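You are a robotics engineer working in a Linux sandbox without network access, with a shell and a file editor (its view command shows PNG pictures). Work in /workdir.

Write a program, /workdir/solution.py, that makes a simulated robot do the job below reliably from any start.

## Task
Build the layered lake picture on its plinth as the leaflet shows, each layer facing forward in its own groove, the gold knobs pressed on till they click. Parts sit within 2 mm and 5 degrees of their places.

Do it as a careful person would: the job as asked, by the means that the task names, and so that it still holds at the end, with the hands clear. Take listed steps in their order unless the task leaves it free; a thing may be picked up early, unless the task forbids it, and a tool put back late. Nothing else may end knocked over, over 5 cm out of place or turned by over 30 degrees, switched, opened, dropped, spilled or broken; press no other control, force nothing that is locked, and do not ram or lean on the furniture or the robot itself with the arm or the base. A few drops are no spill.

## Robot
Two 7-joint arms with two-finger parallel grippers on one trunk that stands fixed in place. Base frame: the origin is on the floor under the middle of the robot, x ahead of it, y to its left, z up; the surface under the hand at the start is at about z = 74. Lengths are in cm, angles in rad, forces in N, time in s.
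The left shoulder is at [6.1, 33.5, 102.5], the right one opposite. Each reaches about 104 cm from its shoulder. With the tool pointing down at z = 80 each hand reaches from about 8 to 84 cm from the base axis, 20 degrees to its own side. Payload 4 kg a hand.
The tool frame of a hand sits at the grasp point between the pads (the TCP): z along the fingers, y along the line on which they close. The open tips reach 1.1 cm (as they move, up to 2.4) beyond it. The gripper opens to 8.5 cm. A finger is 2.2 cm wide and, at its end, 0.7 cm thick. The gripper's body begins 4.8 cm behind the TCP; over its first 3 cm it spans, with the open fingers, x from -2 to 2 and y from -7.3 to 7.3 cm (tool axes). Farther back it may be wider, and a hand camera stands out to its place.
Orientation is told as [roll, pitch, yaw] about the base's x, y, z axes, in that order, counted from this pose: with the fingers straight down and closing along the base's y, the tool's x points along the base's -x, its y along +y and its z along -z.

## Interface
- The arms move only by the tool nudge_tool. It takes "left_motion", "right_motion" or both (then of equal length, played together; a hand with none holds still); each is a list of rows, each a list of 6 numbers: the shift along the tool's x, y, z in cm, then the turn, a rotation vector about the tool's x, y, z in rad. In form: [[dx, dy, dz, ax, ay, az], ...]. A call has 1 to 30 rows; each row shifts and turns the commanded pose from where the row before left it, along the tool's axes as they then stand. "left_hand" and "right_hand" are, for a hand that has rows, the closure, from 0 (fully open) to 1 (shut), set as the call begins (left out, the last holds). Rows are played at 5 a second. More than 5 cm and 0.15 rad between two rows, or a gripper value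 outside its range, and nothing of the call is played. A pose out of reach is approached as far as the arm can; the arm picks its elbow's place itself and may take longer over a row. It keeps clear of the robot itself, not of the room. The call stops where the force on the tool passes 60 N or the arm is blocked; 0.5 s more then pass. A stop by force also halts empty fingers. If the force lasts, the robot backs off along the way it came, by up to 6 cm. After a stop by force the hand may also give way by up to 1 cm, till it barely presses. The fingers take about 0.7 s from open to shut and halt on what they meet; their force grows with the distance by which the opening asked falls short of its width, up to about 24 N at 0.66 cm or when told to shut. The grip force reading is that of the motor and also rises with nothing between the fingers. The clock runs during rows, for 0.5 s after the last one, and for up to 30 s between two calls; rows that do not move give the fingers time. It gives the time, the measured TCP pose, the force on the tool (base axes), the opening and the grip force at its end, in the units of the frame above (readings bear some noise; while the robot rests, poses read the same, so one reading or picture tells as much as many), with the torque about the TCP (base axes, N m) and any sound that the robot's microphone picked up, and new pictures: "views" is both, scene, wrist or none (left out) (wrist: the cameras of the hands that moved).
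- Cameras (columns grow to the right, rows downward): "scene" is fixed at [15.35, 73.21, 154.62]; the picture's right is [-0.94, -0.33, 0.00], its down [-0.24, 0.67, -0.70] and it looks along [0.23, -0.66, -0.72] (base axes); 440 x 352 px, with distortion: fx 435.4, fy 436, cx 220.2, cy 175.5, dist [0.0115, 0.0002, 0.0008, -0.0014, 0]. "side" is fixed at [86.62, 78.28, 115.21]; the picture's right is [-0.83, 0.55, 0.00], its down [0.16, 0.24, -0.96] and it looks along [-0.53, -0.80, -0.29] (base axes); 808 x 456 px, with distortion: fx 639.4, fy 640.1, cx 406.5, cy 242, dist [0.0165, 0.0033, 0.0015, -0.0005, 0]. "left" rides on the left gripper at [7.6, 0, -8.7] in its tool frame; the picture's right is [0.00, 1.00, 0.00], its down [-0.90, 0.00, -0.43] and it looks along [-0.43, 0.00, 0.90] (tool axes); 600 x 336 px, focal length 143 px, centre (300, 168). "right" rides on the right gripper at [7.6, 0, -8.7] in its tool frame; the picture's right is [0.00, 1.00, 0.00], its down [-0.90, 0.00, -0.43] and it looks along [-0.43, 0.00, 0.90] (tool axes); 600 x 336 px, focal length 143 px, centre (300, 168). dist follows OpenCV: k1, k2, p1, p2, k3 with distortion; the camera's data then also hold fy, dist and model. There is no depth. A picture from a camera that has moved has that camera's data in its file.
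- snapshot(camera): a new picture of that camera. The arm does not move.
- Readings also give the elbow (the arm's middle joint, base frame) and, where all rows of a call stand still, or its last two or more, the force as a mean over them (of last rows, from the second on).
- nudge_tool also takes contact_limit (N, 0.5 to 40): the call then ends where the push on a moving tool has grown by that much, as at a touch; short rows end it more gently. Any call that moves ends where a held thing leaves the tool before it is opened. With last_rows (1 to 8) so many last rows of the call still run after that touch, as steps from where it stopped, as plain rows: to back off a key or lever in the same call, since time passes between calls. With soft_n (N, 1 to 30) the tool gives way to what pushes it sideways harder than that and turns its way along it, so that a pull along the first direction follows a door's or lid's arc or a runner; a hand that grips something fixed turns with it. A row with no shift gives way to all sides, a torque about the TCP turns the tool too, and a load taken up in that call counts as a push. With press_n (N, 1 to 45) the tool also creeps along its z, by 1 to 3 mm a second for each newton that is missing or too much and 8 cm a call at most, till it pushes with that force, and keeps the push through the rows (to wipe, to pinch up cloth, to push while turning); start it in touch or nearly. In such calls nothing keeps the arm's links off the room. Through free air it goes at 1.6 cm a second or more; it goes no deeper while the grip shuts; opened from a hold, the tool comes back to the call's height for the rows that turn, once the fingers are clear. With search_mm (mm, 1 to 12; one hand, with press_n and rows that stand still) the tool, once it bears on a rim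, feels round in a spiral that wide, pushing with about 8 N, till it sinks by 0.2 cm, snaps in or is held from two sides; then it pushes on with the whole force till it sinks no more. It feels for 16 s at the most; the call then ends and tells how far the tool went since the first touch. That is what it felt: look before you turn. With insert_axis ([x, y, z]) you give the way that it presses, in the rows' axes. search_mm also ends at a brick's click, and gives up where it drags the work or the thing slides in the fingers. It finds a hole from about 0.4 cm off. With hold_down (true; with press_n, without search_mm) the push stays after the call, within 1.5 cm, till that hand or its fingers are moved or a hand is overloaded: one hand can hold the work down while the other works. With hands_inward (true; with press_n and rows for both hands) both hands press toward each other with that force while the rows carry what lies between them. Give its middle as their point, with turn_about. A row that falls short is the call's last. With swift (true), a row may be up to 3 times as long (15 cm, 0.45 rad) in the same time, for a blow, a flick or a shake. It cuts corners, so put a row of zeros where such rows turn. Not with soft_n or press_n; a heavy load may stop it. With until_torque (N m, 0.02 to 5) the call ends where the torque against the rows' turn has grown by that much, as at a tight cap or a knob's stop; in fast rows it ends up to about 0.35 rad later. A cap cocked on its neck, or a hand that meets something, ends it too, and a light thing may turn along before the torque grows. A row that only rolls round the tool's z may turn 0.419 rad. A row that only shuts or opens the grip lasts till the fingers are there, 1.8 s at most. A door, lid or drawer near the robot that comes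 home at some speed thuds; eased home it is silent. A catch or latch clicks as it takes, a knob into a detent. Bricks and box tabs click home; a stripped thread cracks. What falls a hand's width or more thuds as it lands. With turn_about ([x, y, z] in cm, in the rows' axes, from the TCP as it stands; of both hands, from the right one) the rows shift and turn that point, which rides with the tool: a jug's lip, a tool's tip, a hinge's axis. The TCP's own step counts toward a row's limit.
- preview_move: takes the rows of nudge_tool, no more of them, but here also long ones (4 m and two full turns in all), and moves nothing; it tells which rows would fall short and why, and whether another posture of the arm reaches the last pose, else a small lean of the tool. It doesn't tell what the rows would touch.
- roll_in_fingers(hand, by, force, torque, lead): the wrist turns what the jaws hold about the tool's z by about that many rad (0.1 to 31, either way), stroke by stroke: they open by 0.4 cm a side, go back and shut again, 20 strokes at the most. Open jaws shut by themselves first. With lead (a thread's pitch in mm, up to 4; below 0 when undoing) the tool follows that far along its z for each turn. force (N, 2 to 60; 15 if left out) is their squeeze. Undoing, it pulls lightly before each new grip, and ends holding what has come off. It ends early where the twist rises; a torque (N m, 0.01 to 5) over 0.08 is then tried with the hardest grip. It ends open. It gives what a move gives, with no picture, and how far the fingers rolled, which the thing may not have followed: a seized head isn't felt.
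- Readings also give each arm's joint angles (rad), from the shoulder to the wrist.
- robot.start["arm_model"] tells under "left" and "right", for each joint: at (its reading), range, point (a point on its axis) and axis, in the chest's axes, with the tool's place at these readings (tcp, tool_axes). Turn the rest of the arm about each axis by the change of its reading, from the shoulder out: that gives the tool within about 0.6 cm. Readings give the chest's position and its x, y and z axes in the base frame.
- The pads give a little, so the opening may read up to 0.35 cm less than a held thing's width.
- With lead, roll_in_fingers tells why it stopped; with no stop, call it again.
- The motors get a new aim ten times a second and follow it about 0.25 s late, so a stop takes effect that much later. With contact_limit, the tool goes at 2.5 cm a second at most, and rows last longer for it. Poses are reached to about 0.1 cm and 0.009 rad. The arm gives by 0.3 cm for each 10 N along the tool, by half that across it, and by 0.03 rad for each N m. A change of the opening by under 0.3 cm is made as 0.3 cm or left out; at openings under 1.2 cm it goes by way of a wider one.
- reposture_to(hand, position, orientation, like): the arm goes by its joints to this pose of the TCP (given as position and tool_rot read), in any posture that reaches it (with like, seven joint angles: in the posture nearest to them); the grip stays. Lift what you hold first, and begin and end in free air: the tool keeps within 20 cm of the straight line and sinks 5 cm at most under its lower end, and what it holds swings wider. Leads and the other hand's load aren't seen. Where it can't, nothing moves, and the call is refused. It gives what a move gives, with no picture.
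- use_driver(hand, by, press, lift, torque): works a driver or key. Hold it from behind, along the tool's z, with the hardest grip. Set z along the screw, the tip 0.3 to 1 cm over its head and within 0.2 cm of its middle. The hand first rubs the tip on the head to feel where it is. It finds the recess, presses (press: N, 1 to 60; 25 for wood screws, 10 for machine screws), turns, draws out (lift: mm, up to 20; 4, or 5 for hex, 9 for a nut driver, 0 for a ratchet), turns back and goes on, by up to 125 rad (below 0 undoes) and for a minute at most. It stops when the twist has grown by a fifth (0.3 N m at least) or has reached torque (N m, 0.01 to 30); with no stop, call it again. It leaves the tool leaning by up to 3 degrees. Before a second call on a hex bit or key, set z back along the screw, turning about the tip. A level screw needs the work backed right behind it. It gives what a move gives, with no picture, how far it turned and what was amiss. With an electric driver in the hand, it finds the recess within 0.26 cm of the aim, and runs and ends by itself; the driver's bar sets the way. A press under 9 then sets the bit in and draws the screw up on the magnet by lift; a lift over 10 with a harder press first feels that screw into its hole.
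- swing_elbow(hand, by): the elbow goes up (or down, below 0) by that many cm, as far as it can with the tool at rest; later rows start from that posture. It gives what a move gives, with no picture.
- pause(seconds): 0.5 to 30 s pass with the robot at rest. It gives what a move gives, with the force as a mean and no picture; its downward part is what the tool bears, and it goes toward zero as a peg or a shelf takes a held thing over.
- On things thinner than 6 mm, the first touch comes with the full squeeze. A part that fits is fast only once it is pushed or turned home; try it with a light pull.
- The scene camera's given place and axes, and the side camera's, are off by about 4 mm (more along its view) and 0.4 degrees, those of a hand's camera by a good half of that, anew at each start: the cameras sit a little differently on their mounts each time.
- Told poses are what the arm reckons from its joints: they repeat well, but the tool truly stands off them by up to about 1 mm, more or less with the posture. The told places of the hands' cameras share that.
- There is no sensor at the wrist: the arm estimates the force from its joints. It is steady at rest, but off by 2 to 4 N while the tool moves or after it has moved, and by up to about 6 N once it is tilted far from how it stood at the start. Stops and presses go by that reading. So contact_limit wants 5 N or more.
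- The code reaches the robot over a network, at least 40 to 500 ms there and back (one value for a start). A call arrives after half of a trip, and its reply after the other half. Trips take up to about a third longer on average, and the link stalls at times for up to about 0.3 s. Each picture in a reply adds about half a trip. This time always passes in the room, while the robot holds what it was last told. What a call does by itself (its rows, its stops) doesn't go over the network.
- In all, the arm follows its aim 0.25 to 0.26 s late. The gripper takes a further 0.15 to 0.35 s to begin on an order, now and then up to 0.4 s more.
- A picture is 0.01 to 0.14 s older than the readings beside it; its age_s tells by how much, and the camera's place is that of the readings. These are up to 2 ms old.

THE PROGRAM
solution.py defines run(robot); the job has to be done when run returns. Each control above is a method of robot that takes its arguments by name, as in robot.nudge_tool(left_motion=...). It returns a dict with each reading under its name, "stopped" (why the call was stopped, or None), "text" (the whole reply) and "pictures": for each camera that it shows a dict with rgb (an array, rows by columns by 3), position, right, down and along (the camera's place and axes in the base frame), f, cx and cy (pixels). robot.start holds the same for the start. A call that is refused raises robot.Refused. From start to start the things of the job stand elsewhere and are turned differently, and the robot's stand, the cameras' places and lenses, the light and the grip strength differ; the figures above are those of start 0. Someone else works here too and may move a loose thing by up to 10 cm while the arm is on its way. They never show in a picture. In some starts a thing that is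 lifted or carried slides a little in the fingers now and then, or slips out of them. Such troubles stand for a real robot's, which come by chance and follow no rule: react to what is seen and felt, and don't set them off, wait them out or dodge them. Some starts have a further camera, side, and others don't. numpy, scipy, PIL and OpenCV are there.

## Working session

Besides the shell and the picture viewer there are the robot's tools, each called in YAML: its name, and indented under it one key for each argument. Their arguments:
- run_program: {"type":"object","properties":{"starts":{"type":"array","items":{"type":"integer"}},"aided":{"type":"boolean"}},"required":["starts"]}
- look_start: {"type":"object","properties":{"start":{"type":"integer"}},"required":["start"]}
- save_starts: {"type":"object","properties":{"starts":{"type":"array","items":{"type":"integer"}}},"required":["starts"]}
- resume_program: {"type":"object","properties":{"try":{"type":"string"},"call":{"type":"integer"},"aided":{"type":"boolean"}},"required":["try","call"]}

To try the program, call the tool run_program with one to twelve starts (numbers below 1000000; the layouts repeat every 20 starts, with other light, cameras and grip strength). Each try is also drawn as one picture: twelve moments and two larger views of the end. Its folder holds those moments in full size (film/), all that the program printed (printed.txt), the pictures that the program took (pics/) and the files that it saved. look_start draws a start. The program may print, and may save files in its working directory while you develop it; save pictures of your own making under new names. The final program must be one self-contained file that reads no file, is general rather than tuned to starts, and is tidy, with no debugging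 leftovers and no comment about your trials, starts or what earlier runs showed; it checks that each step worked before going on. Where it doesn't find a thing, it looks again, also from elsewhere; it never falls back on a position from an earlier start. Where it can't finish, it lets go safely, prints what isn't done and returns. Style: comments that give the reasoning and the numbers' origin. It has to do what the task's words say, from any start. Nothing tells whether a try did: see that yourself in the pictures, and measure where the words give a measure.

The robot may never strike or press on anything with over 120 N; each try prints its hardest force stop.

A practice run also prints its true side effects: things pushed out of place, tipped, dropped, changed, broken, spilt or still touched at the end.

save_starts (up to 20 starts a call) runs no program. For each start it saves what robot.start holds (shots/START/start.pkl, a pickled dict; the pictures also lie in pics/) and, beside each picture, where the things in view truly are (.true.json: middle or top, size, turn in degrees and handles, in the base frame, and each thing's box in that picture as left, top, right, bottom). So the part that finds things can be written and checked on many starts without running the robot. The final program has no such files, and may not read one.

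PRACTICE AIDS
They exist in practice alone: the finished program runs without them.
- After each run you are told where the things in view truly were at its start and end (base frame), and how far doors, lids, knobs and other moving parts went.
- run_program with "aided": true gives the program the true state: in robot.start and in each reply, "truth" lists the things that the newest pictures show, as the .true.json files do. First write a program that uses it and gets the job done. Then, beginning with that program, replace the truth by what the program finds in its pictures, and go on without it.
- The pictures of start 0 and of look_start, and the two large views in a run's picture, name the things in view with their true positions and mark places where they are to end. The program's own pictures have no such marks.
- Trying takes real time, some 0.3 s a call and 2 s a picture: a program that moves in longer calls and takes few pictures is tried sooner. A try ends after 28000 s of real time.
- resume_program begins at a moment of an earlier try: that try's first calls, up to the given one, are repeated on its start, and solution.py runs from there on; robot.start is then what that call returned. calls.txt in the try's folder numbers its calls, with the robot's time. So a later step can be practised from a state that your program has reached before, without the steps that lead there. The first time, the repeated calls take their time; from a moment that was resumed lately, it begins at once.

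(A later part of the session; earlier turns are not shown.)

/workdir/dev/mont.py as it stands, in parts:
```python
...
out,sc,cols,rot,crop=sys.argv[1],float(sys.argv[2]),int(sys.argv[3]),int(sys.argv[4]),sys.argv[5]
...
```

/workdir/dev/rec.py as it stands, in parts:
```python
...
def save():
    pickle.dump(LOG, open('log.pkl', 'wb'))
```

run_program:
  starts: [514,515,516,517,518,519,520,521,522,523,524,525]

```text
start 514: the program ran to its end; ended at 768 s after 465 calls; force stops 0; side effects: none; picture: runs/047_start514/film.png
truly, at the start (base frame, cm): picture plinth middle [50.0, 1.8, 75.2], turned 177.0 degrees; grooved frame side middle [61.5, -16.2, 81.5], turned -90.0 degrees; grooved frame side middle [61.5, -23.2, 81.5], turned -90.0 degrees; window mount middle [46.4, 27.3, 79.6], turned -82.0 degrees; reeds layer middle [53.9, 28.3, 79.6], turned -82.0 degrees; boat layer middle [61.4, 29.3, 79.6], turned -82.0 degrees; lake layer middle [42.6, 26.8, 79.6], turned -82.0 degrees; pines layer middle [65.2, 29.8, 79.6], turned -82.0 degrees; mountain layer middle [50.1, 27.8, 79.6], turned -82.0 degrees; sky layer middle [57.7, 28.8, 79.6], turned -82.0 degrees; open top plate middle [54.0, -31.3, 75.9], turned 0.0 degrees; pegged paper rose middle [52.9, -10.3, 75.3], turned 143.0 degrees; pegged paper rose middle [41.3, -27.0, 76.1], turned 56.0 degrees; gold knob middle [41.8, -10.0, 75.0], turned -159.0 degrees; gold knob middle [54.9, -21.0, 75.8], turned 40.0 degrees; picture layer board middle [53.9, 28.3, 75.0], turned -82.0 degrees
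truly, at the end (base frame, cm): picture plinth middle [49.9, 1.7, 75.2], turned 176.0 degrees; grooved frame side middle [43.2, 0.7, 81.5], turned -4.0 degrees; grooved frame side middle [56.5, -0.2, 81.5], turned 177.0 degrees; window mount middle [46.4, 27.3, 79.6], turned -82.0 degrees; reeds layer middle [53.5, 28.2, 79.6], turned -82.0 degrees; boat layer middle [61.4, 29.3, 79.6], turned -82.0 degrees; lake layer middle [42.6, 26.8, 79.6], turned -82.0 degrees; pines layer middle [65.2, 29.8, 79.6], turned -82.0 degrees; mountain layer middle [50.1, 27.8, 79.6], turned -82.0 degrees; sky layer middle [49.7, -2.2, 81.2], turned 176.0 degrees; open top plate middle [54.0, -31.3, 75.9], turned 0.0 degrees; pegged paper rose middle [52.9, -10.3, 75.3], turned 143.0 degrees; pegged paper rose middle [41.3, -27.0, 76.1], turned 56.0 degrees; gold knob middle [41.8, -10.0, 75.0], turned -159.0 degrees; gold knob middle [54.9, -21.0, 75.8], turned 40.0 degrees; cardboard base middle [51.4, -44.4, 74.5], turned 95.0 degrees
Trying again: the part slipped out of the left hand.
Trying again: the fingers closed to 0.00 cm, not 0.30.
Trying again: the sky layer isn't to be seen.
Trying again: the sky layer can't be gripped as it lies.
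Trying again: the sky layer doesn't slide in.
Trying again: the sky layer can't be gripped as it lies.
Trying again: the sky layer can't be gripped as it lies.
Trying again: the sky layer can't be gripped as it lies.
Trying again: the sky layer can't be gripped as it lies.
Trying again: the sky layer isn't where it was.
Trying again: the sky layer can't be gripped as it lies.
Trying again: the sky layer can't be gripped as it lies.
Stopped: the sky layer can't be gripped as it lies. Not done: the sky layer, the mountain layer, the pines layer, the lake layer, the boat layer, the reeds layer, the window mount, the top plate, the left knob, the right knob, the green rose, the pink rose.

start 515: the program ran to its end; ended at 908 s after 544 calls; force stops 0; side effects: none; picture: runs/047_start515/film.png
truly, at the start (base frame, cm): picture plinth middle [38.6, 9.6, 75.2], turned 9.0 degrees; grooved frame side middle [46.5, -11.3, 81.5], turned -90.0 degrees; grooved frame side middle [46.5, -18.3, 81.5], turned -90.0 degrees; window mount middle [30.8, 32.2, 79.6], turned -94.0 degrees; reeds layer middle [38.4, 31.7, 79.6], turned -94.0 degrees; boat layer middle [46.0, 31.1, 79.6], turned -94.0 degrees; lake layer middle [27.0, 32.5, 79.6], turned -94.0 degrees; pines layer middle [49.8, 30.9, 79.6], turned -94.0 degrees; mountain layer middle [34.6, 32.0, 79.6], turned -94.0 degrees; sky layer middle [42.2, 31.4, 79.6], turned -94.0 degrees; open top plate middle [39.0, -26.3, 75.9], turned 0.0 degrees; pegged paper rose middle [38.9, -4.8, 74.8], turned -22.0 degrees; pegged paper rose middle [47.1, -1.3, 75.3], turned -146.0 degrees; gold knob middle [22.6, -10.1, 74.9], turned 88.0 degrees; gold knob middle [28.5, -8.1, 75.8], turned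 -158.0 degrees; picture frame board middle [39.0, -18.5, 75.2], turned -90.0 degrees
truly, at the end (base frame, cm): picture plinth middle [38.6, 10.5, 75.2], turned 12.0 degrees; grooved frame side middle [44.9, 13.3, 81.5], turned -168.0 degrees; grooved frame side middle [31.8, 10.4, 81.5], turned 12.0 degrees; window mount middle [38.8, 9.5, 81.2], turned 12.0 degrees; reeds layer middle [38.7, 10.3, 81.2], turned 12.0 degrees; boat layer middle [38.5, 11.1, 81.2], turned 12.0 degrees; lake layer middle [38.3, 11.9, 81.2], turned 12.0 degrees; pines layer middle [38.2, 12.6, 81.2], turned 12.0 degrees; mountain layer middle [38.0, 13.4, 81.2], turned -168.0 degrees; sky layer middle [37.8, 14.2, 81.2], turned 12.0 degrees; open top plate middle [38.3, 11.9, 86.5], turned 12.0 degrees; pegged paper rose middle [35.4, 6.2, 76.4], turned -32.0 degrees; pegged paper rose middle [43.3, 7.8, 76.4], turned -120.0 degrees; gold knob middle [45.1, 13.3, 87.9], turned 77.0 degrees; gold knob middle [31.5, 10.4, 87.9], turned -145.0 degrees; cardboard base middle [39.3, -39.4, 74.5], turned 92.0 degrees
Trying again: the mountain layer isn't in its grooves.
Trying again: the fingers closed to 0.60 cm, not 0.30.
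The lake picture is built.

start 516: the program ran to its end; ended at 840 s after 421 calls; force stops 0; side effects: none; picture: runs/047_start516/film.png
truly, at the start (base frame, cm): picture plinth middle [43.0, -7.5, 75.2], turned -90.0 degrees; grooved frame side middle [49.5, -25.8, 81.5], turned -88.0 degrees; grooved frame side middle [49.7, -32.8, 81.5], turned -88.0 degrees; window mount middle [35.3, 16.4, 79.6], turned -86.0 degrees; reeds layer middle [42.8, 16.9, 79.6], turned -86.0 degrees; boat layer middle [50.4, 17.5, 79.6], turned -86.0 degrees; lake layer middle [31.5, 16.1, 79.6], turned -86.0 degrees; pines layer middle [54.2, 17.8, 79.6], turned -86.0 degrees; mountain layer middle [39.0, 16.7, 79.6], turned -86.0 degrees; sky layer middle [46.6, 17.2, 79.6], turned -86.0 degrees; open top plate middle [42.5, -41.1, 75.9], turned 2.0 degrees; pegged paper rose middle [33.1, -15.2, 75.3], turned 94.0 degrees; pegged paper rose middle [41.5, -34.2, 76.1], turned 115.0 degrees; gold knob middle [30.1, -36.8, 75.8], turned -86.0 degrees; gold knob middle [47.0, -19.1, 74.9], turned -6.0 degrees; picture layer board middle [42.8, 16.9, 75.0], turned -86.0 degrees
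truly, at the end (base frame, cm): picture plinth middle [43.0, -7.5, 75.2], turned -90.0 degrees; grooved frame side middle [44.4, -0.8, 81.5], turned -90.0 degrees; grooved frame side middle [44.4, -14.2, 81.5], turned 90.0 degrees; window mount middle [41.9, -7.5, 81.2], turned -90.0 degrees; reeds layer middle [42.8, -7.5, 81.2], turned -90.0 degrees; boat layer middle [43.6, -7.5, 81.2], turned -90.0 degrees; lake layer middle [44.4, -7.5, 81.2], turned -90.0 degrees; pines layer middle [45.2, -7.5, 81.2], turned -90.0 degrees; mountain layer middle [46.0, -7.5, 81.2], turned -90.0 degrees; sky layer middle [46.8, -7.5, 81.2], turned -90.0 degrees; open top plate middle [44.3, -7.5, 86.5], turned 90.0 degrees; pegged paper rose middle [39.3, -3.5, 76.4], turned 146.0 degrees; pegged paper rose middle [39.4, -11.5, 76.4], turned -166.0 degrees; gold knob middle [44.4, -14.5, 87.9], turned -49.0 degrees; gold knob middle [44.4, -0.6, 87.9], turned -118.0 degrees; cardboard base middle [44.0, -53.9, 74.5], turned 90.0 degrees
The lake picture is built.

start 517: the program ran to its end; ended at 604 s after 371 calls; force stops 0; side effects: none; picture: runs/047_start517/film.png
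truly, at the start (base frame, cm): picture plinth middle [42.6, 5.9, 75.2], turned -75.0 degrees; grooved frame side middle [45.1, -11.9, 81.5], turned -92.0 degrees; grooved frame side middle [44.8, -18.9, 81.5], turned -92.0 degrees; window mount middle [29.7, 32.7, 79.6], turned -95.0 degrees; reeds layer middle [37.2, 32.1, 79.6], turned -95.0 degrees; boat layer middle [44.8, 31.4, 79.6], turned -95.0 degrees; lake layer middle [25.9, 33.1, 79.6], turned -95.0 degrees; pines layer middle [48.6, 31.1, 79.6], turned -95.0 degrees; mountain layer middle [33.5, 32.4, 79.6], turned -95.0 degrees; sky layer middle [41.0, 31.7, 79.6], turned -95.0 degrees; open top plate middle [36.9, -26.6, 75.9], turned -2.0 degrees; pegged paper rose middle [31.2, -1.4, 75.3], turned 29.0 degrees; pegged paper rose middle [41.0, -8.0, 76.1], turned -83.0 degrees; gold knob middle [26.6, -20.9, 75.8], turned 178.0 degrees; gold knob middle [24.9, -9.7, 75.8], turned -20.0 degrees; picture frame board middle [37.3, -18.8, 75.2], turned -92.0 degrees
truly, at the end (base frame, cm): picture plinth middle [42.7, 6.0, 75.2], turned -75.0 degrees; grooved frame side middle [42.3, 12.8, 81.5], turned -75.0 degrees; grooved frame side middle [45.8, -0.1, 81.5], turned 106.0 degrees; window mount middle [41.8, 5.7, 81.2], turned -75.0 degrees; reeds layer middle [42.5, 5.9, 81.2], turned -75.0 degrees; boat layer middle [43.3, 6.2, 81.2], turned -75.0 degrees; lake layer middle [44.1, 6.3, 81.2], turned -75.0 degrees; pines layer middle [44.9, 6.5, 81.2], turned -75.0 degrees; mountain layer middle [45.6, 6.8, 81.2], turned -75.0 degrees; sky layer middle [46.4, 7.0, 81.2], turned -75.0 degrees; open top plate middle [44.1, 6.3, 86.5], turned 105.0 degrees; pegged paper rose middle [38.2,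 8.9, 76.4], turned 44.0 degrees; pegged paper rose middle [40.4, 1.2, 76.4], turned -89.0 degrees; gold knob middle [45.9, -0.4, 87.9], turned -149.0 degrees; gold knob middle [42.3, 13.0, 87.9], turned -25.0 degrees; cardboard base middle [40.2, -38.8, 74.5], turned 89.0 degrees
The lake picture is built.

start 518: the program ran to its end; ended at 774 s after 405 calls; force stops 0; side effects: none; picture: runs/047_start518/film.png
truly, at the start (base frame, cm): picture plinth middle [48.6, -1.0, 75.2], turned 13.0 degrees; grooved frame side middle [56.5, -21.3, 81.5], turned -90.0 degrees; grooved frame side middle [56.5, -28.3, 81.5], turned -90.0 degrees; window mount middle [41.9, 21.4, 79.6], turned -86.0 degrees; reeds layer middle [49.5, 21.9, 79.6], turned -86.0 degrees; boat layer middle [57.0, 22.4, 79.6], turned -86.0 degrees; lake layer middle [38.1, 21.1, 79.6], turned -86.0 degrees; pines layer middle [60.8, 22.6, 79.6], turned -86.0 degrees; mountain layer middle [45.7, 21.6, 79.6], turned -86.0 degrees; sky layer middle [53.2, 22.1, 79.6], turned -86.0 degrees; open top plate middle [49.0, -36.3, 75.9], turned 0.0 degrees; pegged paper rose middle [47.2, -12.1, 75.3], turned -15.0 degrees; pegged paper rose middle [35.8, -35.2, 76.1], turned 10.0 degrees; gold knob middle [34.1, -26.8, 75.0], turned -112.0 degrees; gold knob middle [48.4, -27.7, 75.8], turned 93.0 degrees; picture frame board middle [49.0, -28.5, 75.2], turned -90.0 degrees
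truly, at the end (base frame, cm): picture plinth middle [48.7, -0.7, 75.2], turned 11.0 degrees; grooved frame side middle [55.0, 2.0, 81.5], turned -169.0 degrees; grooved frame side middle [41.8, -0.5, 81.5], turned 11.0 degrees; window mount middle [48.9, -1.6, 81.2], turned 11.0 degrees; reeds layer middle [48.7, -0.8, 81.2], turned 11.0 degrees; boat layer middle [48.6, 0.0, 81.2], turned 11.0 degrees; lake layer middle [48.4, 0.8, 81.2], turned 11.0 degrees; pines layer middle [48.3, 1.5, 81.2], turned 11.0 degrees; mountain layer middle [48.1, 2.3, 81.2], turned 11.0 degrees; sky layer middle [48.0, 3.1, 81.2], turned 11.0 degrees; open top plate middle [48.4, 0.7, 86.5], turned 11.0 degrees; pegged paper rose middle [45.0, -5.2, 77.2], turned -149.0 degrees; pegged paper rose middle [53.3, -3.4, 76.4], turned 40.0 degrees; gold knob middle [55.2, 2.0, 87.9], turned -82.0 degrees; gold knob middle [41.6, -0.5, 87.9], turned 124.0 degrees; cardboard base middle [48.8, -48.3, 74.5], turned 92.0 degrees
The lake picture is built.

start 519: the program ran to its end; ended at 764 s after 367 calls; force stops 0; side effects: none; picture: runs/047_start519/film.png
truly, at the start (base frame, cm): picture plinth middle [37.3, -7.0, 75.2], turned 3.0 degrees; grooved frame side middle [51.5, -26.3, 81.5], turned -90.0 degrees; grooved frame side middle [51.5, -33.3, 81.5], turned -90.0 degrees; window mount middle [35.0, 16.2, 79.6], turned -80.0 degrees; reeds layer middle [42.5, 17.6, 79.6], turned -80.0 degrees; boat layer middle [50.0, 18.9, 79.6], turned -80.0 degrees; lake layer middle [31.3, 15.6, 79.6], turned -80.0 degrees; pines layer middle [53.7, 19.5, 79.6], turned -80.0 degrees; mountain layer middle [38.8, 16.9, 79.6], turned -80.0 degrees;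 sky layer middle [46.2, 18.2, 79.6], turned -80.0 degrees; open top plate middle [44.0, -41.3, 75.9], turned 0.0 degrees; pegged paper rose middle [51.8, -16.9, 75.3], turned -73.0 degrees; pegged paper rose middle [29.8, -18.1, 75.3], turned -117.0 degrees; gold knob middle [32.0, -38.7, 75.8], turned 88.0 degrees; gold knob middle [37.6, -35.2, 75.8], turned -36.0 degrees; picture frame board middle [44.0, -33.5, 75.2], turned -90.0 degrees
truly, at the end (base frame, cm): picture plinth middle [37.3, -6.9, 75.2], turned 3.0 degrees; grooved frame side middle [30.5, -5.9, 81.5], turned 3.0 degrees; grooved frame side middle [43.9, -5.1, 81.5], turned -177.0 degrees; window mount middle [37.3, -7.9, 81.2], turned 3.0 degrees; reeds layer middle [37.4, -7.1, 81.2], turned 3.0 degrees; boat layer middle [37.2, -6.3, 81.2], turned 3.0 degrees; lake layer middle [37.3, -5.5, 81.2], turned 3.0 degrees; pines layer middle [37.1, -4.7, 81.2], turned 3.0 degrees; mountain layer middle [37.1, -3.9, 81.2], turned 3.0 degrees; sky layer middle [37.1, -3.1, 81.2], turned 3.0 degrees; open top plate middle [37.2, -5.5, 86.5], turned 3.0 degrees; pegged paper rose middle [33.5, -10.7, 76.4], turned -99.0 degrees; pegged paper rose middle [41.5, -10.3, 76.4], turned -152.0 degrees; gold knob middle [44.2, -5.1, 87.9], turned 143.0 degrees; gold knob middle [30.2, -5.9, 87.9], turned 16.0 degrees; cardboard base middle [47.9, -54.1, 74.5], turned 87.0 degrees
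The lake picture is built.

start 520: the program ran to its end; ended at 649 s after 378 calls; force stops 0; side effects: none; picture: runs/047_start520/film.png
truly, at the start (base frame, cm): picture plinth middle [31.8, 3.7, 75.2], turned 86.0 degrees; grooved frame side middle [46.5, -16.2, 81.5], turned -90.0 degrees; grooved frame side middle [46.5, -23.2, 81.5], turned -90.0 degrees; window mount middle [30.6, 27.7, 79.6], turned -91.0 degrees; reeds layer middle [38.2, 27.5, 79.6], turned -91.0 degrees; boat layer middle [45.8, 27.3, 79.6], turned -91.0 degrees; lake layer middle [26.8, 27.8, 79.6], turned -91.0 degrees; pines layer middle [49.6, 27.2, 79.6], turned -91.0 degrees; mountain layer middle [34.4, 27.6, 79.6], turned -91.0 degrees; sky layer middle [42.0, 27.4, 79.6], turned -91.0 degrees; open top plate middle [39.0, -31.3, 75.9], turned 0.0 degrees; pegged paper rose middle [27.6, -26.4, 76.1], turned -43.0 degrees; pegged paper rose middle [32.4, -9.2, 75.3], turned 166.0 degrees; gold knob middle [38.6, -25.0, 75.8], turned -116.0 degrees; gold knob middle [32.4, -25.3, 75.8], turned 178.0 degrees; picture frame board middle [39.0, -23.5, 75.2], turned -90.0 degrees
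truly, at the end (base frame, cm): picture plinth middle [32.0, 3.9, 75.2], turned 84.0 degrees; grooved frame side middle [31.4, 10.7, 81.5], turned -97.0 degrees; grooved frame side middle [29.9, -2.6, 81.5], turned 84.0 degrees; window mount middle [33.1, 3.9, 81.2], turned 84.0 degrees; reeds layer middle [32.2, 4.0, 81.2], turned 84.0 degrees; boat layer middle [31.4, 4.1, 81.2], turned 84.0 degrees; lake layer middle [30.6, 4.1, 81.2], turned 84.0 degrees; pines layer middle [29.8, 4.2, 81.2], turned 84.0 degrees; mountain layer middle [29.0, 4.3, 81.2], turned 84.0 degrees; sky layer middle [28.2, 4.4, 81.2], turned 84.0 degrees; open top plate middle [30.7, 4.1, 86.5], turned 84.0 degrees; pegged paper rose middle [36.0, 7.5, 76.4], turned -112.0 degrees; gold knob middle [29.9, -2.8, 87.9], turned -85.0 degrees; gold knob middle [31.4, 11.0, 87.9], turned -135.0 degrees; cardboard base middle [39.7, -44.3, 74.5], turned 96.0 degrees; picture layer board middle [38.2, 27.5, 75.0], turned -91.0 degrees
The lake picture is built.

start 521: the program ran to its end; ended at 698 s after 379 calls; force stops 0; side effects: none; picture: runs/047_start521/film.png
truly, at the start (base frame, cm): picture plinth middle [55.5, 1.6, 75.2], turned 80.0 degrees; grooved frame side middle [61.5, -16.3, 81.5], turned -90.0 degrees; grooved frame side middle [61.5, -23.3, 81.5], turned -90.0 degrees; window mount middle [45.2, 28.3, 79.6], turned -92.0 degrees; reeds layer middle [52.8, 28.1, 79.6], turned -92.0 degrees; boat layer middle [60.4, 27.9, 79.6], turned -92.0 degrees; lake layer middle [41.4, 28.4, 79.6], turned -92.0 degrees; pines layer middle [64.2, 27.8, 79.6], turned -92.0 degrees; mountain layer middle [49.0, 28.2, 79.6], turned -92.0 degrees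; sky layer middle [56.6, 28.0, 79.6], turned -92.0 degrees; open top plate middle [54.0, -31.3, 75.9], turned 0.0 degrees; pegged paper rose middle [46.0, -15.5, 76.1], turned -56.0 degrees; pegged paper rose middle [40.1, -28.7, 76.1], turned -170.0 degrees; gold knob middle [52.9, -11.4, 75.8], turned -52.0 degrees; gold knob middle [40.9, -20.1, 75.8], turned 16.0 degrees; picture layer board middle [52.8, 28.1, 75.0], turned -92.0 degrees
truly, at the end (base frame, cm): picture plinth middle [55.4, 1.5, 75.2], turned 80.0 degrees; grooved frame side middle [55.1, 8.3, 81.5], turned -100.0 degrees; grooved frame side middle [52.9, -4.9, 81.5], turned 80.0 degrees; window mount middle [56.3, 1.4, 81.2], turned 80.0 degrees; reeds layer middle [55.6, 1.5, 81.2], turned 80.0 degrees; boat layer middle [54.8, 1.6, 81.2], turned 80.0 degrees; lake layer middle [54.0, 1.7, 81.2], turned 80.0 degrees; pines layer middle [53.2, 1.9, 81.2], turned 80.0 degrees; mountain layer middle [52.4, 2.0, 81.2], turned 80.0 degrees; sky layer middle [51.6, 2.1, 81.2], turned 80.0 degrees; open top plate middle [54.0, 1.7, 86.5], turned 80.0 degrees; pegged paper rose middle [58.3, -3.1, 76.4], turned 118.0 degrees; pegged paper rose middle [59.6, 4.8, 76.4], turned 124.0 degrees; gold knob middle [52.8, -5.1, 87.9], turned -45.0 degrees; gold knob middle [55.2, 8.6, 87.9], turned 44.0 degrees; cardboard base middle [55.2, -43.9, 74.5], turned 92.0 degrees
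Trying again: the green rose is easier for the other hand.
The lake picture is built.

start 522: the program ran to its end; ended at 990 s after 545 calls; force stops 0; side effects: none; picture: runs/047_start522/film.png
truly, at the start (base frame, cm): picture plinth middle [39.2, 2.7, 75.2], turned 53.0 degrees; grooved frame side middle [51.5, -16.2, 81.5], turned -90.0 degrees; grooved frame side middle [51.5, -23.2, 81.5], turned -90.0 degrees; window mount middle [34.7, 27.9, 79.6], turned -88.0 degrees; reeds layer middle [42.3, 28.2, 79.6], turned -88.0 degrees; boat layer middle [49.9, 28.6, 79.6], turned -88.0 degrees; lake layer middle [30.9, 27.8, 79.6], turned -88.0 degrees; pines layer middle [53.7, 28.7, 79.6], turned -88.0 degrees; mountain layer middle [38.5, 28.1, 79.6], turned -88.0 degrees; sky layer middle [46.1, 28.4, 79.6], turned -88.0 degrees; open top plate middle [44.0, -31.3, 75.9], turned 0.0 degrees; pegged paper rose middle [32.3, -30.6, 76.1], turned 161.0 degrees; pegged paper rose middle [40.3, -16.7, 76.4], turned 44.0 degrees; gold knob middle [27.5, -25.5, 74.9], turned -102.0 degrees; gold knob middle [36.2, -9.6, 74.9], turned 178.0 degrees; picture frame board middle [44.0, -23.5, 75.2], turned -90.0 degrees
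truly, at the end (base frame, cm): picture plinth middle [39.1, 2.7, 75.2], turned 52.0 degrees; grooved frame side middle [42.1, 8.9, 81.5], turned -128.0 degrees; grooved frame side middle [33.9, -1.7, 81.5], turned 52.0 degrees; window mount middle [40.0, 2.2, 81.2], turned 52.0 degrees; reeds layer middle [39.3, 2.7, 81.2], turned 52.0 degrees; boat layer middle [38.7, 3.2, 81.2], turned 52.0 degrees; lake layer middle [38.1, 3.6, 81.2], turned 52.0 degrees; pines layer middle [37.5, 4.1, 81.2], turned 52.0 degrees; mountain layer middle [36.8, 4.6, 81.2], turned 52.0 degrees; sky layer middle [36.2, 5.1, 81.2], turned 52.0 degrees; open top plate middle [38.0, 3.6, 86.5], turned 53.0 degrees; pegged paper rose middle [39.5, -2.6, 76.4], turned -141.0 degrees; pegged paper rose middle [44.4, 3.7, 76.4], turned -82.0 degrees; gold knob middle [42.3, 9.1, 87.9], turned 150.0 degrees; gold knob middle [33.8, -1.9, 87.9], turned -151.0 degrees; cardboard base middle [47.4, -43.3, 74.5], turned 88.0 degrees
Trying again: the mountain layer isn't where it was.
Trying again: the reeds layer isn't where it was.
Trying again: out of the right hand's reach.
The lake picture is built.

start 523: the program ran to its end; ended at 604 s after 369 calls; force stops 0; side effects: none; picture: runs/047_start523/film.png
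truly, at the start (base frame, cm): picture plinth middle [38.5, 2.3, 75.2], turned 67.0 degrees; grooved frame side middle [51.5, -16.3, 81.5], turned -90.0 degrees; grooved frame side middle [51.5, -23.3, 81.5], turned -90.0 degrees; window mount middle [36.4, 28.5, 79.6], turned -90.0 degrees; reeds layer middle [44.0, 28.5, 79.6], turned -90.0 degrees; boat layer middle [51.6, 28.5, 79.6], turned -90.0 degrees; lake layer middle [32.6, 28.5, 79.6], turned -90.0 degrees; pines layer middle [55.4, 28.5, 79.6], turned -90.0 degrees; mountain layer middle [40.2, 28.5, 79.6], turned -90.0 degrees; sky layer middle [47.8, 28.5, 79.6], turned -90.0 degrees; open top plate middle [44.0, -31.3, 75.9], turned 0.0 degrees; pegged paper rose middle [46.6, -11.4, 76.1], turned 76.0 degrees; pegged paper rose middle [41.2, -11.3, 76.1], turned -106.0 degrees; gold knob middle [30.7, -28.7, 75.8], turned -105.0 degrees; gold knob middle [41.4, -18.4, 75.8], turned 70.0 degrees; picture layer board middle [44.0, 28.5, 75.0], turned -90.0 degrees
truly, at the end (base frame, cm): picture plinth middle [38.5, 2.3, 75.2], turned 67.0 degrees; grooved frame side middle [39.8, 9.0, 81.5], turned -113.0 degrees; grooved frame side middle [34.6, -3.3, 81.5], turned 67.0 degrees; window mount middle [39.4, 2.0, 81.2], turned 67.0 degrees; reeds layer middle [38.7, 2.3, 81.2], turned 67.0 degrees; boat layer middle [38.0, 2.6, 81.2], turned 67.0 degrees; lake layer middle [37.2, 2.9, 81.2], turned 67.0 degrees; pines layer middle [36.5, 3.2, 81.2], turned 67.0 degrees; mountain layer middle [35.8, 3.5, 81.2], turned 67.0 degrees; sky layer middle [35.0, 3.8, 81.2], turned 67.0 degrees; open top plate middle [37.2, 2.9, 86.5], turned 67.0 degrees; pegged paper rose middle [40.2, -2.8, 76.4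], turned 84.0 degrees; pegged paper rose middle [43.3, 4.6, 76.4], turned -68.0 degrees; gold knob middle [39.9, 9.3, 87.9], turned -55.0 degrees; gold knob middle [34.5, -3.5, 87.9], turned 102.0 degrees; cardboard base middle [46.0, -43.8, 74.5], turned 94.0 degrees
The lake picture is built.

start 524: the program ran to its end; ended at 1053 s after 496 calls; force stops 0; side effects: none; picture: runs/047_start524/film.png
truly, at the start (base frame, cm): picture plinth middle [42.7, -3.2, 75.2], turned 119.0 degrees; grooved frame side middle [46.5, -22.0, 81.5], turned -91.0 degrees; grooved frame side middle [46.4, -29.0, 81.5], turned -91.0 degrees; window mount middle [31.4, 23.5, 79.6], turned -90.0 degrees; reeds layer middle [39.0, 23.5, 79.6], turned -90.0 degrees; boat layer middle [46.6, 23.5, 79.6], turned -90.0 degrees; lake layer middle [27.6, 23.5, 79.6], turned -90.0 degrees; pines layer middle [50.4, 23.5, 79.6], turned -90.0 degrees; mountain layer middle [35.2, 23.5, 79.6], turned -90.0 degrees; sky layer middle [42.8, 23.5, 79.6], turned -90.0 degrees; open top plate middle [38.8, -36.9, 75.9], turned -1.0 degrees; pegged paper rose middle [30.1, -19.9, 76.4], turned -35.0 degrees; pegged paper rose middle [40.1, -23.4, 76.1], turned 178.0 degrees; gold knob middle [26.5, -30.8, 75.8], turned 90.0 degrees; gold knob middle [29.0, -10.8, 75.0], turned 160.0 degrees; lake picture leaflet middle [67.5, -10.8, 87.3], turned -82.0 degrees
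truly, at the end (base frame, cm): picture plinth middle [42.0, -3.7, 75.2], turned 116.0 degrees; grooved frame side middle [37.9, 1.7, 81.5], turned -64.0 degrees; grooved frame side middle [43.7, -10.4, 81.5], turned 116.0 degrees; window mount middle [43.0, -3.4, 81.2], turned 116.0 degrees; reeds layer middle [42.2, -3.6, 81.2], turned 116.0 degrees; boat layer middle [41.5, -4.0, 81.2], turned 116.0 degrees; lake layer middle [40.8, -4.4, 81.2], turned 116.0 degrees; pines layer middle [40.1, -4.7, 81.2], turned 116.0 degrees; mountain layer middle [39.3, -5.0, 81.2], turned 116.0 degrees; sky layer middle [38.6, -5.3, 81.2], turned 116.0 degrees; open top plate middle [40.8, -4.4, 86.5], turned 116.0 degrees; pegged paper rose middle [47.0, -5.7, 76.4], turned -78.0 degrees; pegged paper rose middle [43.5, 1.5, 76.4], turned 160.0 degrees; gold knob middle [37.8, 1.9, 87.9], turned 116.0 degrees; gold knob middle [43.8, -10.6, 87.9], turned 149.0 degrees; cardboard base middle [38.4, -49.3, 74.5], turned 91.0 degrees
Trying again: out of the right hand's reach.
Trying again: the pink rose isn't in its hole.
Trying again: out of the right hand's reach.
Trying again: the pink rose can't be gripped as it lies.
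Trying again: no loose pink rose is to be seen.
The lake picture is built.

start 525: the program ran to its end; ended at 694 s after 394 calls; force stops 0; side effects: none; picture: runs/047_start525/film.png
truly, at the start (base frame, cm): picture plinth middle [31.9, 0.8, 75.2], turned 104.0 degrees; grooved frame side middle [46.5, -16.2, 81.5], turned -90.0 degrees; grooved frame side middle [46.5, -23.2, 81.5], turned -90.0 degrees; window mount middle [30.7, 28.2, 79.6], turned -93.0 degrees; reeds layer middle [38.3, 27.7, 79.6], turned -93.0 degrees; boat layer middle [45.9, 27.3, 79.6], turned -93.0 degrees; lake layer middle [26.9, 28.4, 79.6], turned -93.0 degrees; pines layer middle [49.7, 27.1, 79.6], turned -93.0 degrees; mountain layer middle [34.5, 27.9, 79.6], turned -93.0 degrees; sky layer middle [42.1, 27.5, 79.6], turned -93.0 degrees; open top plate middle [39.0, -31.3, 75.9], turned 0.0 degrees; pegged paper rose middle [27.3, -31.0, 76.1], turned 117.0 degrees; pegged paper rose middle [31.4, -19.3, 76.1], turned -130.0 degrees; gold knob middle [40.3, -20.5, 75.8], turned -80.0 degrees; gold knob middle [49.0, -6.2, 75.0], turned 83.0 degrees; picture frame board middle [39.0, -23.5, 75.2], turned -90.0 degrees
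truly, at the end (base frame, cm): picture plinth middle [32.1, 0.7, 75.2], turned 104.0 degrees; grooved frame side middle [29.1, 6.9, 81.5], turned -76.0 degrees; grooved frame side middle [32.3, -6.1, 81.5], turned 104.0 degrees; window mount middle [33.1, 1.0, 81.2], turned 104.0 degrees; reeds layer middle [32.3, 0.8, 81.2], turned 104.0 degrees; boat layer middle [31.5, 0.6, 81.2], turned 104.0 degrees; lake layer middle [30.7, 0.4, 81.2], turned 104.0 degrees; pines layer middle [29.9, 0.2, 81.2], turned 104.0 degrees; mountain layer middle [29.2, 0.0, 81.2], turned 104.0 degrees; sky layer middle [28.4, -0.2, 81.2], turned 104.0 degrees; open top plate middle [30.7, 0.4, 86.5], turned 104.0 degrees; pegged paper rose middle [36.6, -2.3, 76.4], turned -78.0 degrees; pegged paper rose middle [34.6, 5.4, 76.4], turned -83.0 degrees; gold knob middle [32.4, -6.4, 87.9], turned -49.0 degrees; gold knob middle [29.0, 7.1, 87.9], turned 115.0 degrees; cardboard base middle [41.4, -43.9, 74.5], turned 90.0 degrees
Trying again: the pink rose isn't where it was.
The lake picture is built.
```

```bash
cd /workdir; for s in 514 515 518 520; do echo $s; ls runs/047_start$s/pics | wc -l; done; ls runs/047_start514/pics | head -80 | tr '\n' ' '; cat dev/meas.py | head -50; head -3 dev/end040.txt
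```

```text
514
314
515
266
518
178
520
168
000_left.json 000_left.png 000_right.json 000_right.png 000_scene.json 000_scene.png 000_side.json 000_side.png 005_right.json 005_right.png 007_right.json 007_right.png 010_right.json 010_right.png 012_right.json 012_right.png 015_right.json 015_right.png 017_right.json 017_right.png 020_right.json 020_right.png 025_right.json 025_right.png 029_right.json 029_right.png 044_right.json 044_right.png 046_right.json 046_right.png 048_right.json 048_right.png 051_right.json 051_right.png 056_right.json 056_right.png 060_right.json 060_right.png 085_right.json 085_right.png 093_left.json 093_left.png 095_left.json 095_left.png 098_left.json 098_left.png 100_left.json 100_left.png 102_left.json 102_left.png 104_left.json 104_left.png 109_left.json 109_left.png 116_left.json 116_left.png 118_left.json 118_left.png 121_left.json 121_left.png 123_left.json 123_left.png 125_left.json 125_left.png 128_left.json 128_left.png 130_left.json 130_left.png 132_left.json 132_left.png 135_left.json 135_left.png 137_left.json 137_left.png 141_left.json 141_left.png 146_right.json 146_right.png 148_right.json 148_right.png import numpy as np,sys
# per start: plinth(x y yaw) | 2 sides (x y yaw) | 7 layers front to back (x y yaw) | plate (x y yaw) | 2 roses (x y) | 2 knobs (x y)
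names=['side']*2+['mount','reeds','boat','lake','pines','mountain','sky','plate']+['rose']*2+['knob']*2
for line in open(sys.argv[1]):
    s,rest=line.split(':'); g=[np.array(p.split(),float) for p in rest.split(';')]
    c,a=g[0][:2],np.radians(g[0][2]); R=np.array([[np.cos(a),np.sin(a)],[-np.sin(a),np.cos(a)]])
    worst=[];ang=0
    for k,(n,p) in enumerate(zip(names,g[1:])):
        q=R@(p[:2]-c); sg=np.sign(q[0])
        goal={'side':(sg*6.69,1.4),'plate':(0,1.4),'rose':(sg*4,-3.6),'knob':(sg*6.95,1.4)}.get(n) or (0,1.4+0.8*(k-5))
        worst.append((round(float(np.linalg.norm(q-goal))*10,1),n))
        if len(p)>2:
            d=p[2]-g[0][2]-(180 if n=='side' and sg>0 else 0); m=180 if n=='plate' else 360
            ang=max(ang,abs((d+m/2)%m-m/2))
    print(s,len(worst),'parts; worst mm',sorted(worst)[::-1][:3],'worst deg',ang)
480:31.7 3.7 86;30.7 10.5 -94;29.8 -2.9 87;32.6 3.7 86;31.8 3.8 86;31.0 3.8 86;30.3 3.9 86;29.5 3.9 86;28.7 4.0 86;27.9 4.0 86;30.2 3.8 86;35.0 -0.5;35.5 7.5;29.8 -3.1;30.7 10.8
481:55.5 2.3 73;56.1 9.1 -107;52.2 -3.7 73;56.4 2.0 73;55.6 2.2 73;54.9 2.5 73;54.1 2.7 73;53.4 2.9 73;52.6 3.2 73;51.8 3.4 73;54.2 2.7 73;57.7 -2.6;60.1 5.1;52.1 -4.0;56.2 9.3
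482:38.9 1.9 56;41.5 8.2 -124;34.0 -2.9 56;39.8 1.3 56;39.1 1.8 56;38.5 2.2 56;37.8 2.7 56;37.1 3.1 56;36.4 3.6 56;35.8 4.0 56;37.8 2.6 56;39.6 -3.5;44.2 3.1;41.7 8.4;33.9 -3.1
```

View /workdir/runs/047_start518/film.png

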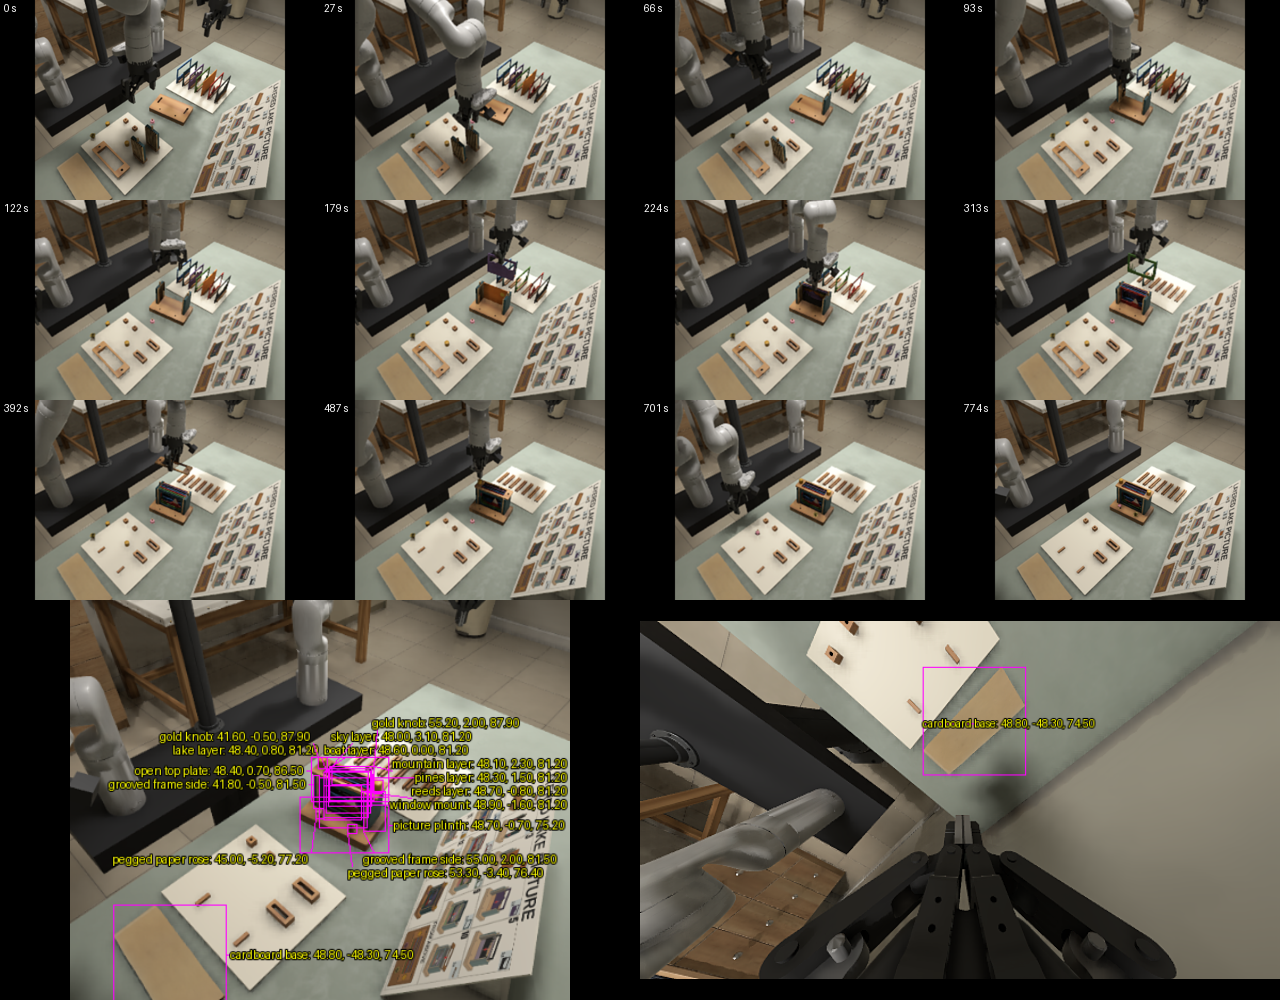

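```bash
cd /workdir; ls runs/047_start518/pics/*.png | tail -22 | xargs -n1 basename | tr '\n' ' '; grep -n "def set_rose" -A95 src/o_small.py | cut -c1-130; ls dev | tr '\n' ' '
```

```text
334_right.png 336_right.png 339_right.png 343_right.png 346_right.png 369_right.png 371_right.png 373_right.png 376_right.png 383_right.png 386_right.png 401_right.png 403_right.png 405_right.png 408_right.png 416_right.png 424_right.png 426_right.png 428_right.png 430_right.png 437_right.png 441_right.png 373:    def set_rose(self, hand, kind, sign):
374-        seat = Pose([sign * ROSE_HOLE[0], ROSE_HOLE[1], -PEG])
375-        # The pads reach past the flower for a surer hold; the rose drops the last 0.55 cm by itself.
376-        held, put = self.fetch_small(hand, kind, (self.plinth * seat).raised(0.55))
377-        grip = (self.plinth * seat).inv * put.raised(-0.55) * held.inv
378-        view = self.hover(hand, lambda plinth: [self.lookout(hand, kind, plinth * seat * grip)],
379-                          held, [-1.2, -1.2, -1], [1.2, 1.2, kind.height])
380-        plinth, fit = refine([view], self.plinth, plinth_edges, [0.15, 0.15, 0.03, 0, 0, 0.01], (3, 1.5), self.boxes)
381-        note("  front", view.index, fit.x[:3], np.degrees(fit.x[5]), fit.error[:2], fit.count, fit.sought)
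382-        home = plinth * seat * grip
383-        # A touch beside the hole tells how far the rose has slid in the pads.
384-        aside = home.shifted(-sign * plinth.R[:, 0])
385-        hand.move(aside.raised(PEG + 2.2))
386-        rim = hand.touch(home.p[2] + PEG - 0.5)
387-        note("  rim %.2f" % (rim - home.p[2] - PEG))
388-        end = max(rim - PEG, home.p[2] + 0.55) + 0.05
389-        if not hand.feed(home, rim, end, [np.zeros(3)]):
390-            hand.press(9, 2, search_mm=4)
391-            note("  search", hand.pose.p - home.p, "%.2f %.2f" % (rim - hand.pose.p[2], rim - end))
392-            if hand.pose.p[2] > rim - 0.6 * (rim - end) and not hand.feed(home, rim, end, pattern(0.11, 0.4)):
393-                raise Trouble("the %s doesn't go into its hole" % kind.name)
394-        hand.let_go(kind.width + 0.6, 3)
395-        top = (plinth * seat)([0, -0.4, kind.height])           # off the middle, for room at the frame
396-        high = hand.feel(home, top, 0.7)
397-        note("  rose top %.2f" % high)
398-        if high > 0.15:
399-            hand.press(8)
400-            high = hand.feel(home, top, 0.7)
401-            note("  pressed, top %.2f" % high)
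402-        hand.rise(4)
403-        if abs(high) > 0.35 and not self.looks_seated(hand, kind, plinth * seat):
404-            self.hints = [top]
405-            raise Trouble("the %s isn't in its hole" % kind.name)
406-        self.crowns.append((seat, kind.height))
407-
408-    # ---- the whole job
409-
410-    def recover(self, hand):
411-        """After a failed step: put back what the hand holds, and take the hand up."""
412-        if hand.origin and hand.width > 0.15:
413-            place, opening = hand.origin
414-            try:
415-                self.park(self.other(hand))
416-                hand.travel(place.raised(5), hand.safe)
417-            except Trouble:
418-                place = place.at_height(TABLE + 2.5)        # then wherever it is, but set down, not dropped
419-            hand.touch(place.p[2])
420-            hand.let_go(opening, 4)
421-        hand.origin, hand.safe, self.overview = None, CLEAR, None
422-        # Where the other arm or a joint's stop is in the way, the hand rises nearer to its own side.
423-        inward = unit((hand.chain.points[1] + [36, 0, 0] - hand.aim.p) * [1, 1, 0])
424-        for shift in (0, 5, 10):
425-            with suppress(Awkward):
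426-                pose = hand.aim.shifted(shift * inward)
427-                return hand.move(pose.at_height(max(pose.p[2], min(CLEAR, hand.chain.ceiling(pose)))))
428-
429-    def attempt(self, step, hand, *arguments):
430-        """Do a step; where it fails, start it afresh. A knob or rose may then go to the other hand."""
431-        self.last, self.astray, self.hints, self.active = None, False, [], hand
432-        for tries in range(12):
433-            try:
434-                note("==", step.__name__, [getattr(a, "name", a) for a in arguments], hand.side, hand.robot.n, "t%.0f" % hand.
435-                if not self.astray:
436-                    self.use(hand)
437-                return step(hand, *arguments)
438-            except FAILURES as why:
439-                reason = why
440-                note("!!", step.__name__, why, hand.robot.n, traceback.format_exc()[-400:] * (not isinstance(why, Trouble)))
441-                print("Trying again: %s." % why)
442-                # A big part that has fallen, or has failed twice from its place in the kit, is sought anew.
443-                if self.last and isinstance(why, Lost):
444-                    self.last = self.active.pose * self.active.held
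445-                self.astray = bool(self.last and (self.astray or tries or isinstance(why, Lost)))
446-                with suppress(*FAILURES):
447-                    self.active.look()
448-                    self.recover(self.active)
449-                if step in (self.set_knob, self.set_rose) and isinstance(why, Awkward):
450-                    hand = self.other(hand)
451-        raise GiveUp(reason)
452-
453-    def build(self):
454-        right, left = self.right, self.left
455-        steps = [("the look at the kit", self.survey, right),
456-                 ("the first side", self.set_side, right),
457-                 ("the second side", self.set_side, right),
458-                 *(("the " + layer.name, self.set_layer, left, layer) for layer in LAYERS),
459-                 ("the top plate", self.set_plate, right),
460-                 ("the left knob", self.set_knob, right, -1),
461-                 ("the right knob", self.set_knob, right, 1),
462-                 ("the green rose", self.set_rose, right, GreenRose, 1),
463-                 ("the pink rose", self.set_rose, right, PinkRose, -1)]
464-        for number, (_, *step) in enumerate(steps):
465-            try:
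466-                self.attempt(*step)
467-            except GiveUp as why:
468-                print("Stopped: %s. Not done: %s." % (why, ", ".join(name for name, *_ in steps[number:])))
b.sh base.py doc.txt drops.pkl drops2.pkl e1.py e10.py e11.py e12.py e13.py e14.py e15.py e16.py e17.py e18.py e19.py e2.py e20.py e21.py e22.py e3.py e4.py e5.py e6.py e7.py e8.py e9.py ed.py end040.txt fall.py fin.py final.py inhand.pkl kin.py lay.py layouts.pkl lib.py lint.py meas.py mk.sh mont.py n.sh rec.py rect.py res.py sides.pkl slides.py small.pkl small2.pkl t1.py t10.py t100.py t101.py t102.py t103.py t104.py t105.py t106.py t107.py t108.py t109.py t11.py t110.py t111.py t112.py t113.py t114.py t115.py t116.py t117.py t118.py t119.py t12.py t120.py t121.py t122.py t123.py t13.py t14.py t15.py t16.py t17.py t18.py t19.py t2.py t20.py t21.py t22.py t23.py t24.py t25.py t26.py t27.py t28.py t29.py t3.py t30.py t31.py t32.py t33.py t34.py t35.py t36.py t37.py t38.py t39.py t4.py t40.py t41.py t42.py t43.py t44.py t45.py t46.py t47.py t48.py t49.py t5.py t50.py t51.py t52.py t53.py t54.py t6.py t60.py t61.py t62.py t63.py t64.py t65.py t66.py t67.py t7.py t70.py t71.py t72.py t73.py t74.py t75.py t76.py t77.py t78.py t79.py t8.py t80.py t81.py t82.py t83.py t84.py t85.py t86.py t87.py t88.py t9.py t90.py t91.py t92.py t93.py t94.py t95.py t96.py t97.py t98.py t99.py vis.py which.txt 
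```

```bash
cd /workdir; cat dev/mont.py; python3 - <<'EOF'
from PIL import Image, ImageDraw
import json
def mont(run, names, out, cols=3, crop=(150,60,450,300), z=1.5):
    W,H=int((crop[2]-crop[0])*z),int((crop[3]-crop[1])*z)
    M=Image.new('RGB',(W*cols,H*((len(names)+cols-1)//cols)))
    for k,n in enumerate(names):
        im=Image.open(f'runs/{run}/pics/{n}.png').convert('RGB').crop(crop).resize((W,H),Image.LANCZOS)
        ImageDraw.Draw(im).text((4,4),n,fill=(255,255,0)); M.paste(im,(W*(k%cols),H*(k//cols)))
    M.save(out)
mont('047_start518',['%d_right'%k for k in (401,403,405,408,416,424,426,428,430,437,441)][-9:],'/tmp/m.png')
EOF
sed -n 370,406p runs/047_start518/calls.txt | tr '\n' ';'; cat runs/047_start518/pics/441_right.json | head -30; ls runs/047_start518
```

```text
import sys,cv2,numpy as np
# usage: mont.py out scale cols rot [crop x0,y0,x1,y1|-] files...
out,sc,cols,rot,crop=sys.argv[1],float(sys.argv[2]),int(sys.argv[3]),int(sys.argv[4]),sys.argv[5]
ims=[]
for f in sys.argv[6:]:
    a=cv2.imread(f)
    if crop!='-':
        x0,y0,x1,y1=map(int,crop.split(','));a=a[y0:y1,x0:x1]
    if rot:a=cv2.rotate(a,cv2.ROTATE_180)
    a=cv2.resize(a,None,fx=sc,fy=sc,interpolation=cv2.INTER_CUBIC if sc>=1 else cv2.INTER_AREA)
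    cv2.putText(a,f.split('/')[-1][:-4],(4,14),0,0.5,(0,255,255),1)
    ims.append(a)
H=max(i.shape[0] for i in ims);W=max(i.shape[1] for i in ims)
ims=[cv2.copyMakeBorder(i,0,H-i.shape[0],0,W-i.shape[1],0) for i in ims]
while len(ims)%cols: ims.append(np.zeros_like(ims[0]))
cv2.imwrite(out,np.vstack([np.hstack(ims[r:r+cols]) for r in range(0,len(ims),cols)]))
370 682.6 s nudge_tool;371 688.4 s nudge_tool;372 693.8 s nudge_tool;373 695.0 s nudge_tool;374 695.9 s nudge_tool;375 701.1 s nudge_tool;376 701.3 s snapshot;377 703.2 s nudge_tool;378 703.5 s snapshot;379 705.1 s nudge_tool;380 705.3 s snapshot;381 710.5 s nudge_tool;382 710.8 s snapshot;383 711.8 s nudge_tool;384 714.0 s nudge_tool;385 715.7 s nudge_tool;386 717.1 s nudge_tool;387 718.8 s nudge_tool;388 720.2 s nudge_tool;389 720.4 s snapshot;390 721.9 s nudge_tool;391 728.7 s nudge_tool;392 730.9 s nudge_tool;393 731.2 s snapshot;394 732.9 s nudge_tool;395 738.5 s nudge_tool;396 739.6 s nudge_tool;397 741.4 s nudge_tool;398 758.7 s nudge_tool;399 760.4 s nudge_tool;400 761.4 s nudge_tool;401 762.9 s nudge_tool;402 763.8 s nudge_tool;403 768.1 s nudge_tool;404 769.2 s nudge_tool;405 773.5 s nudge_tool;{"position": [46.94, -11.17, 93.8], "right": [0.9727, 0.2319, 0.0024], "down": [0.2196, -0.9171, -0.3327], "along": [-0.075, 0.3241, -0.943], "f": 143.3, "cx": 300.0, "cy": 168.0, "age_s": 0.048}calls.txt
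film
film.png
pics
printed.txt
solution.py
```

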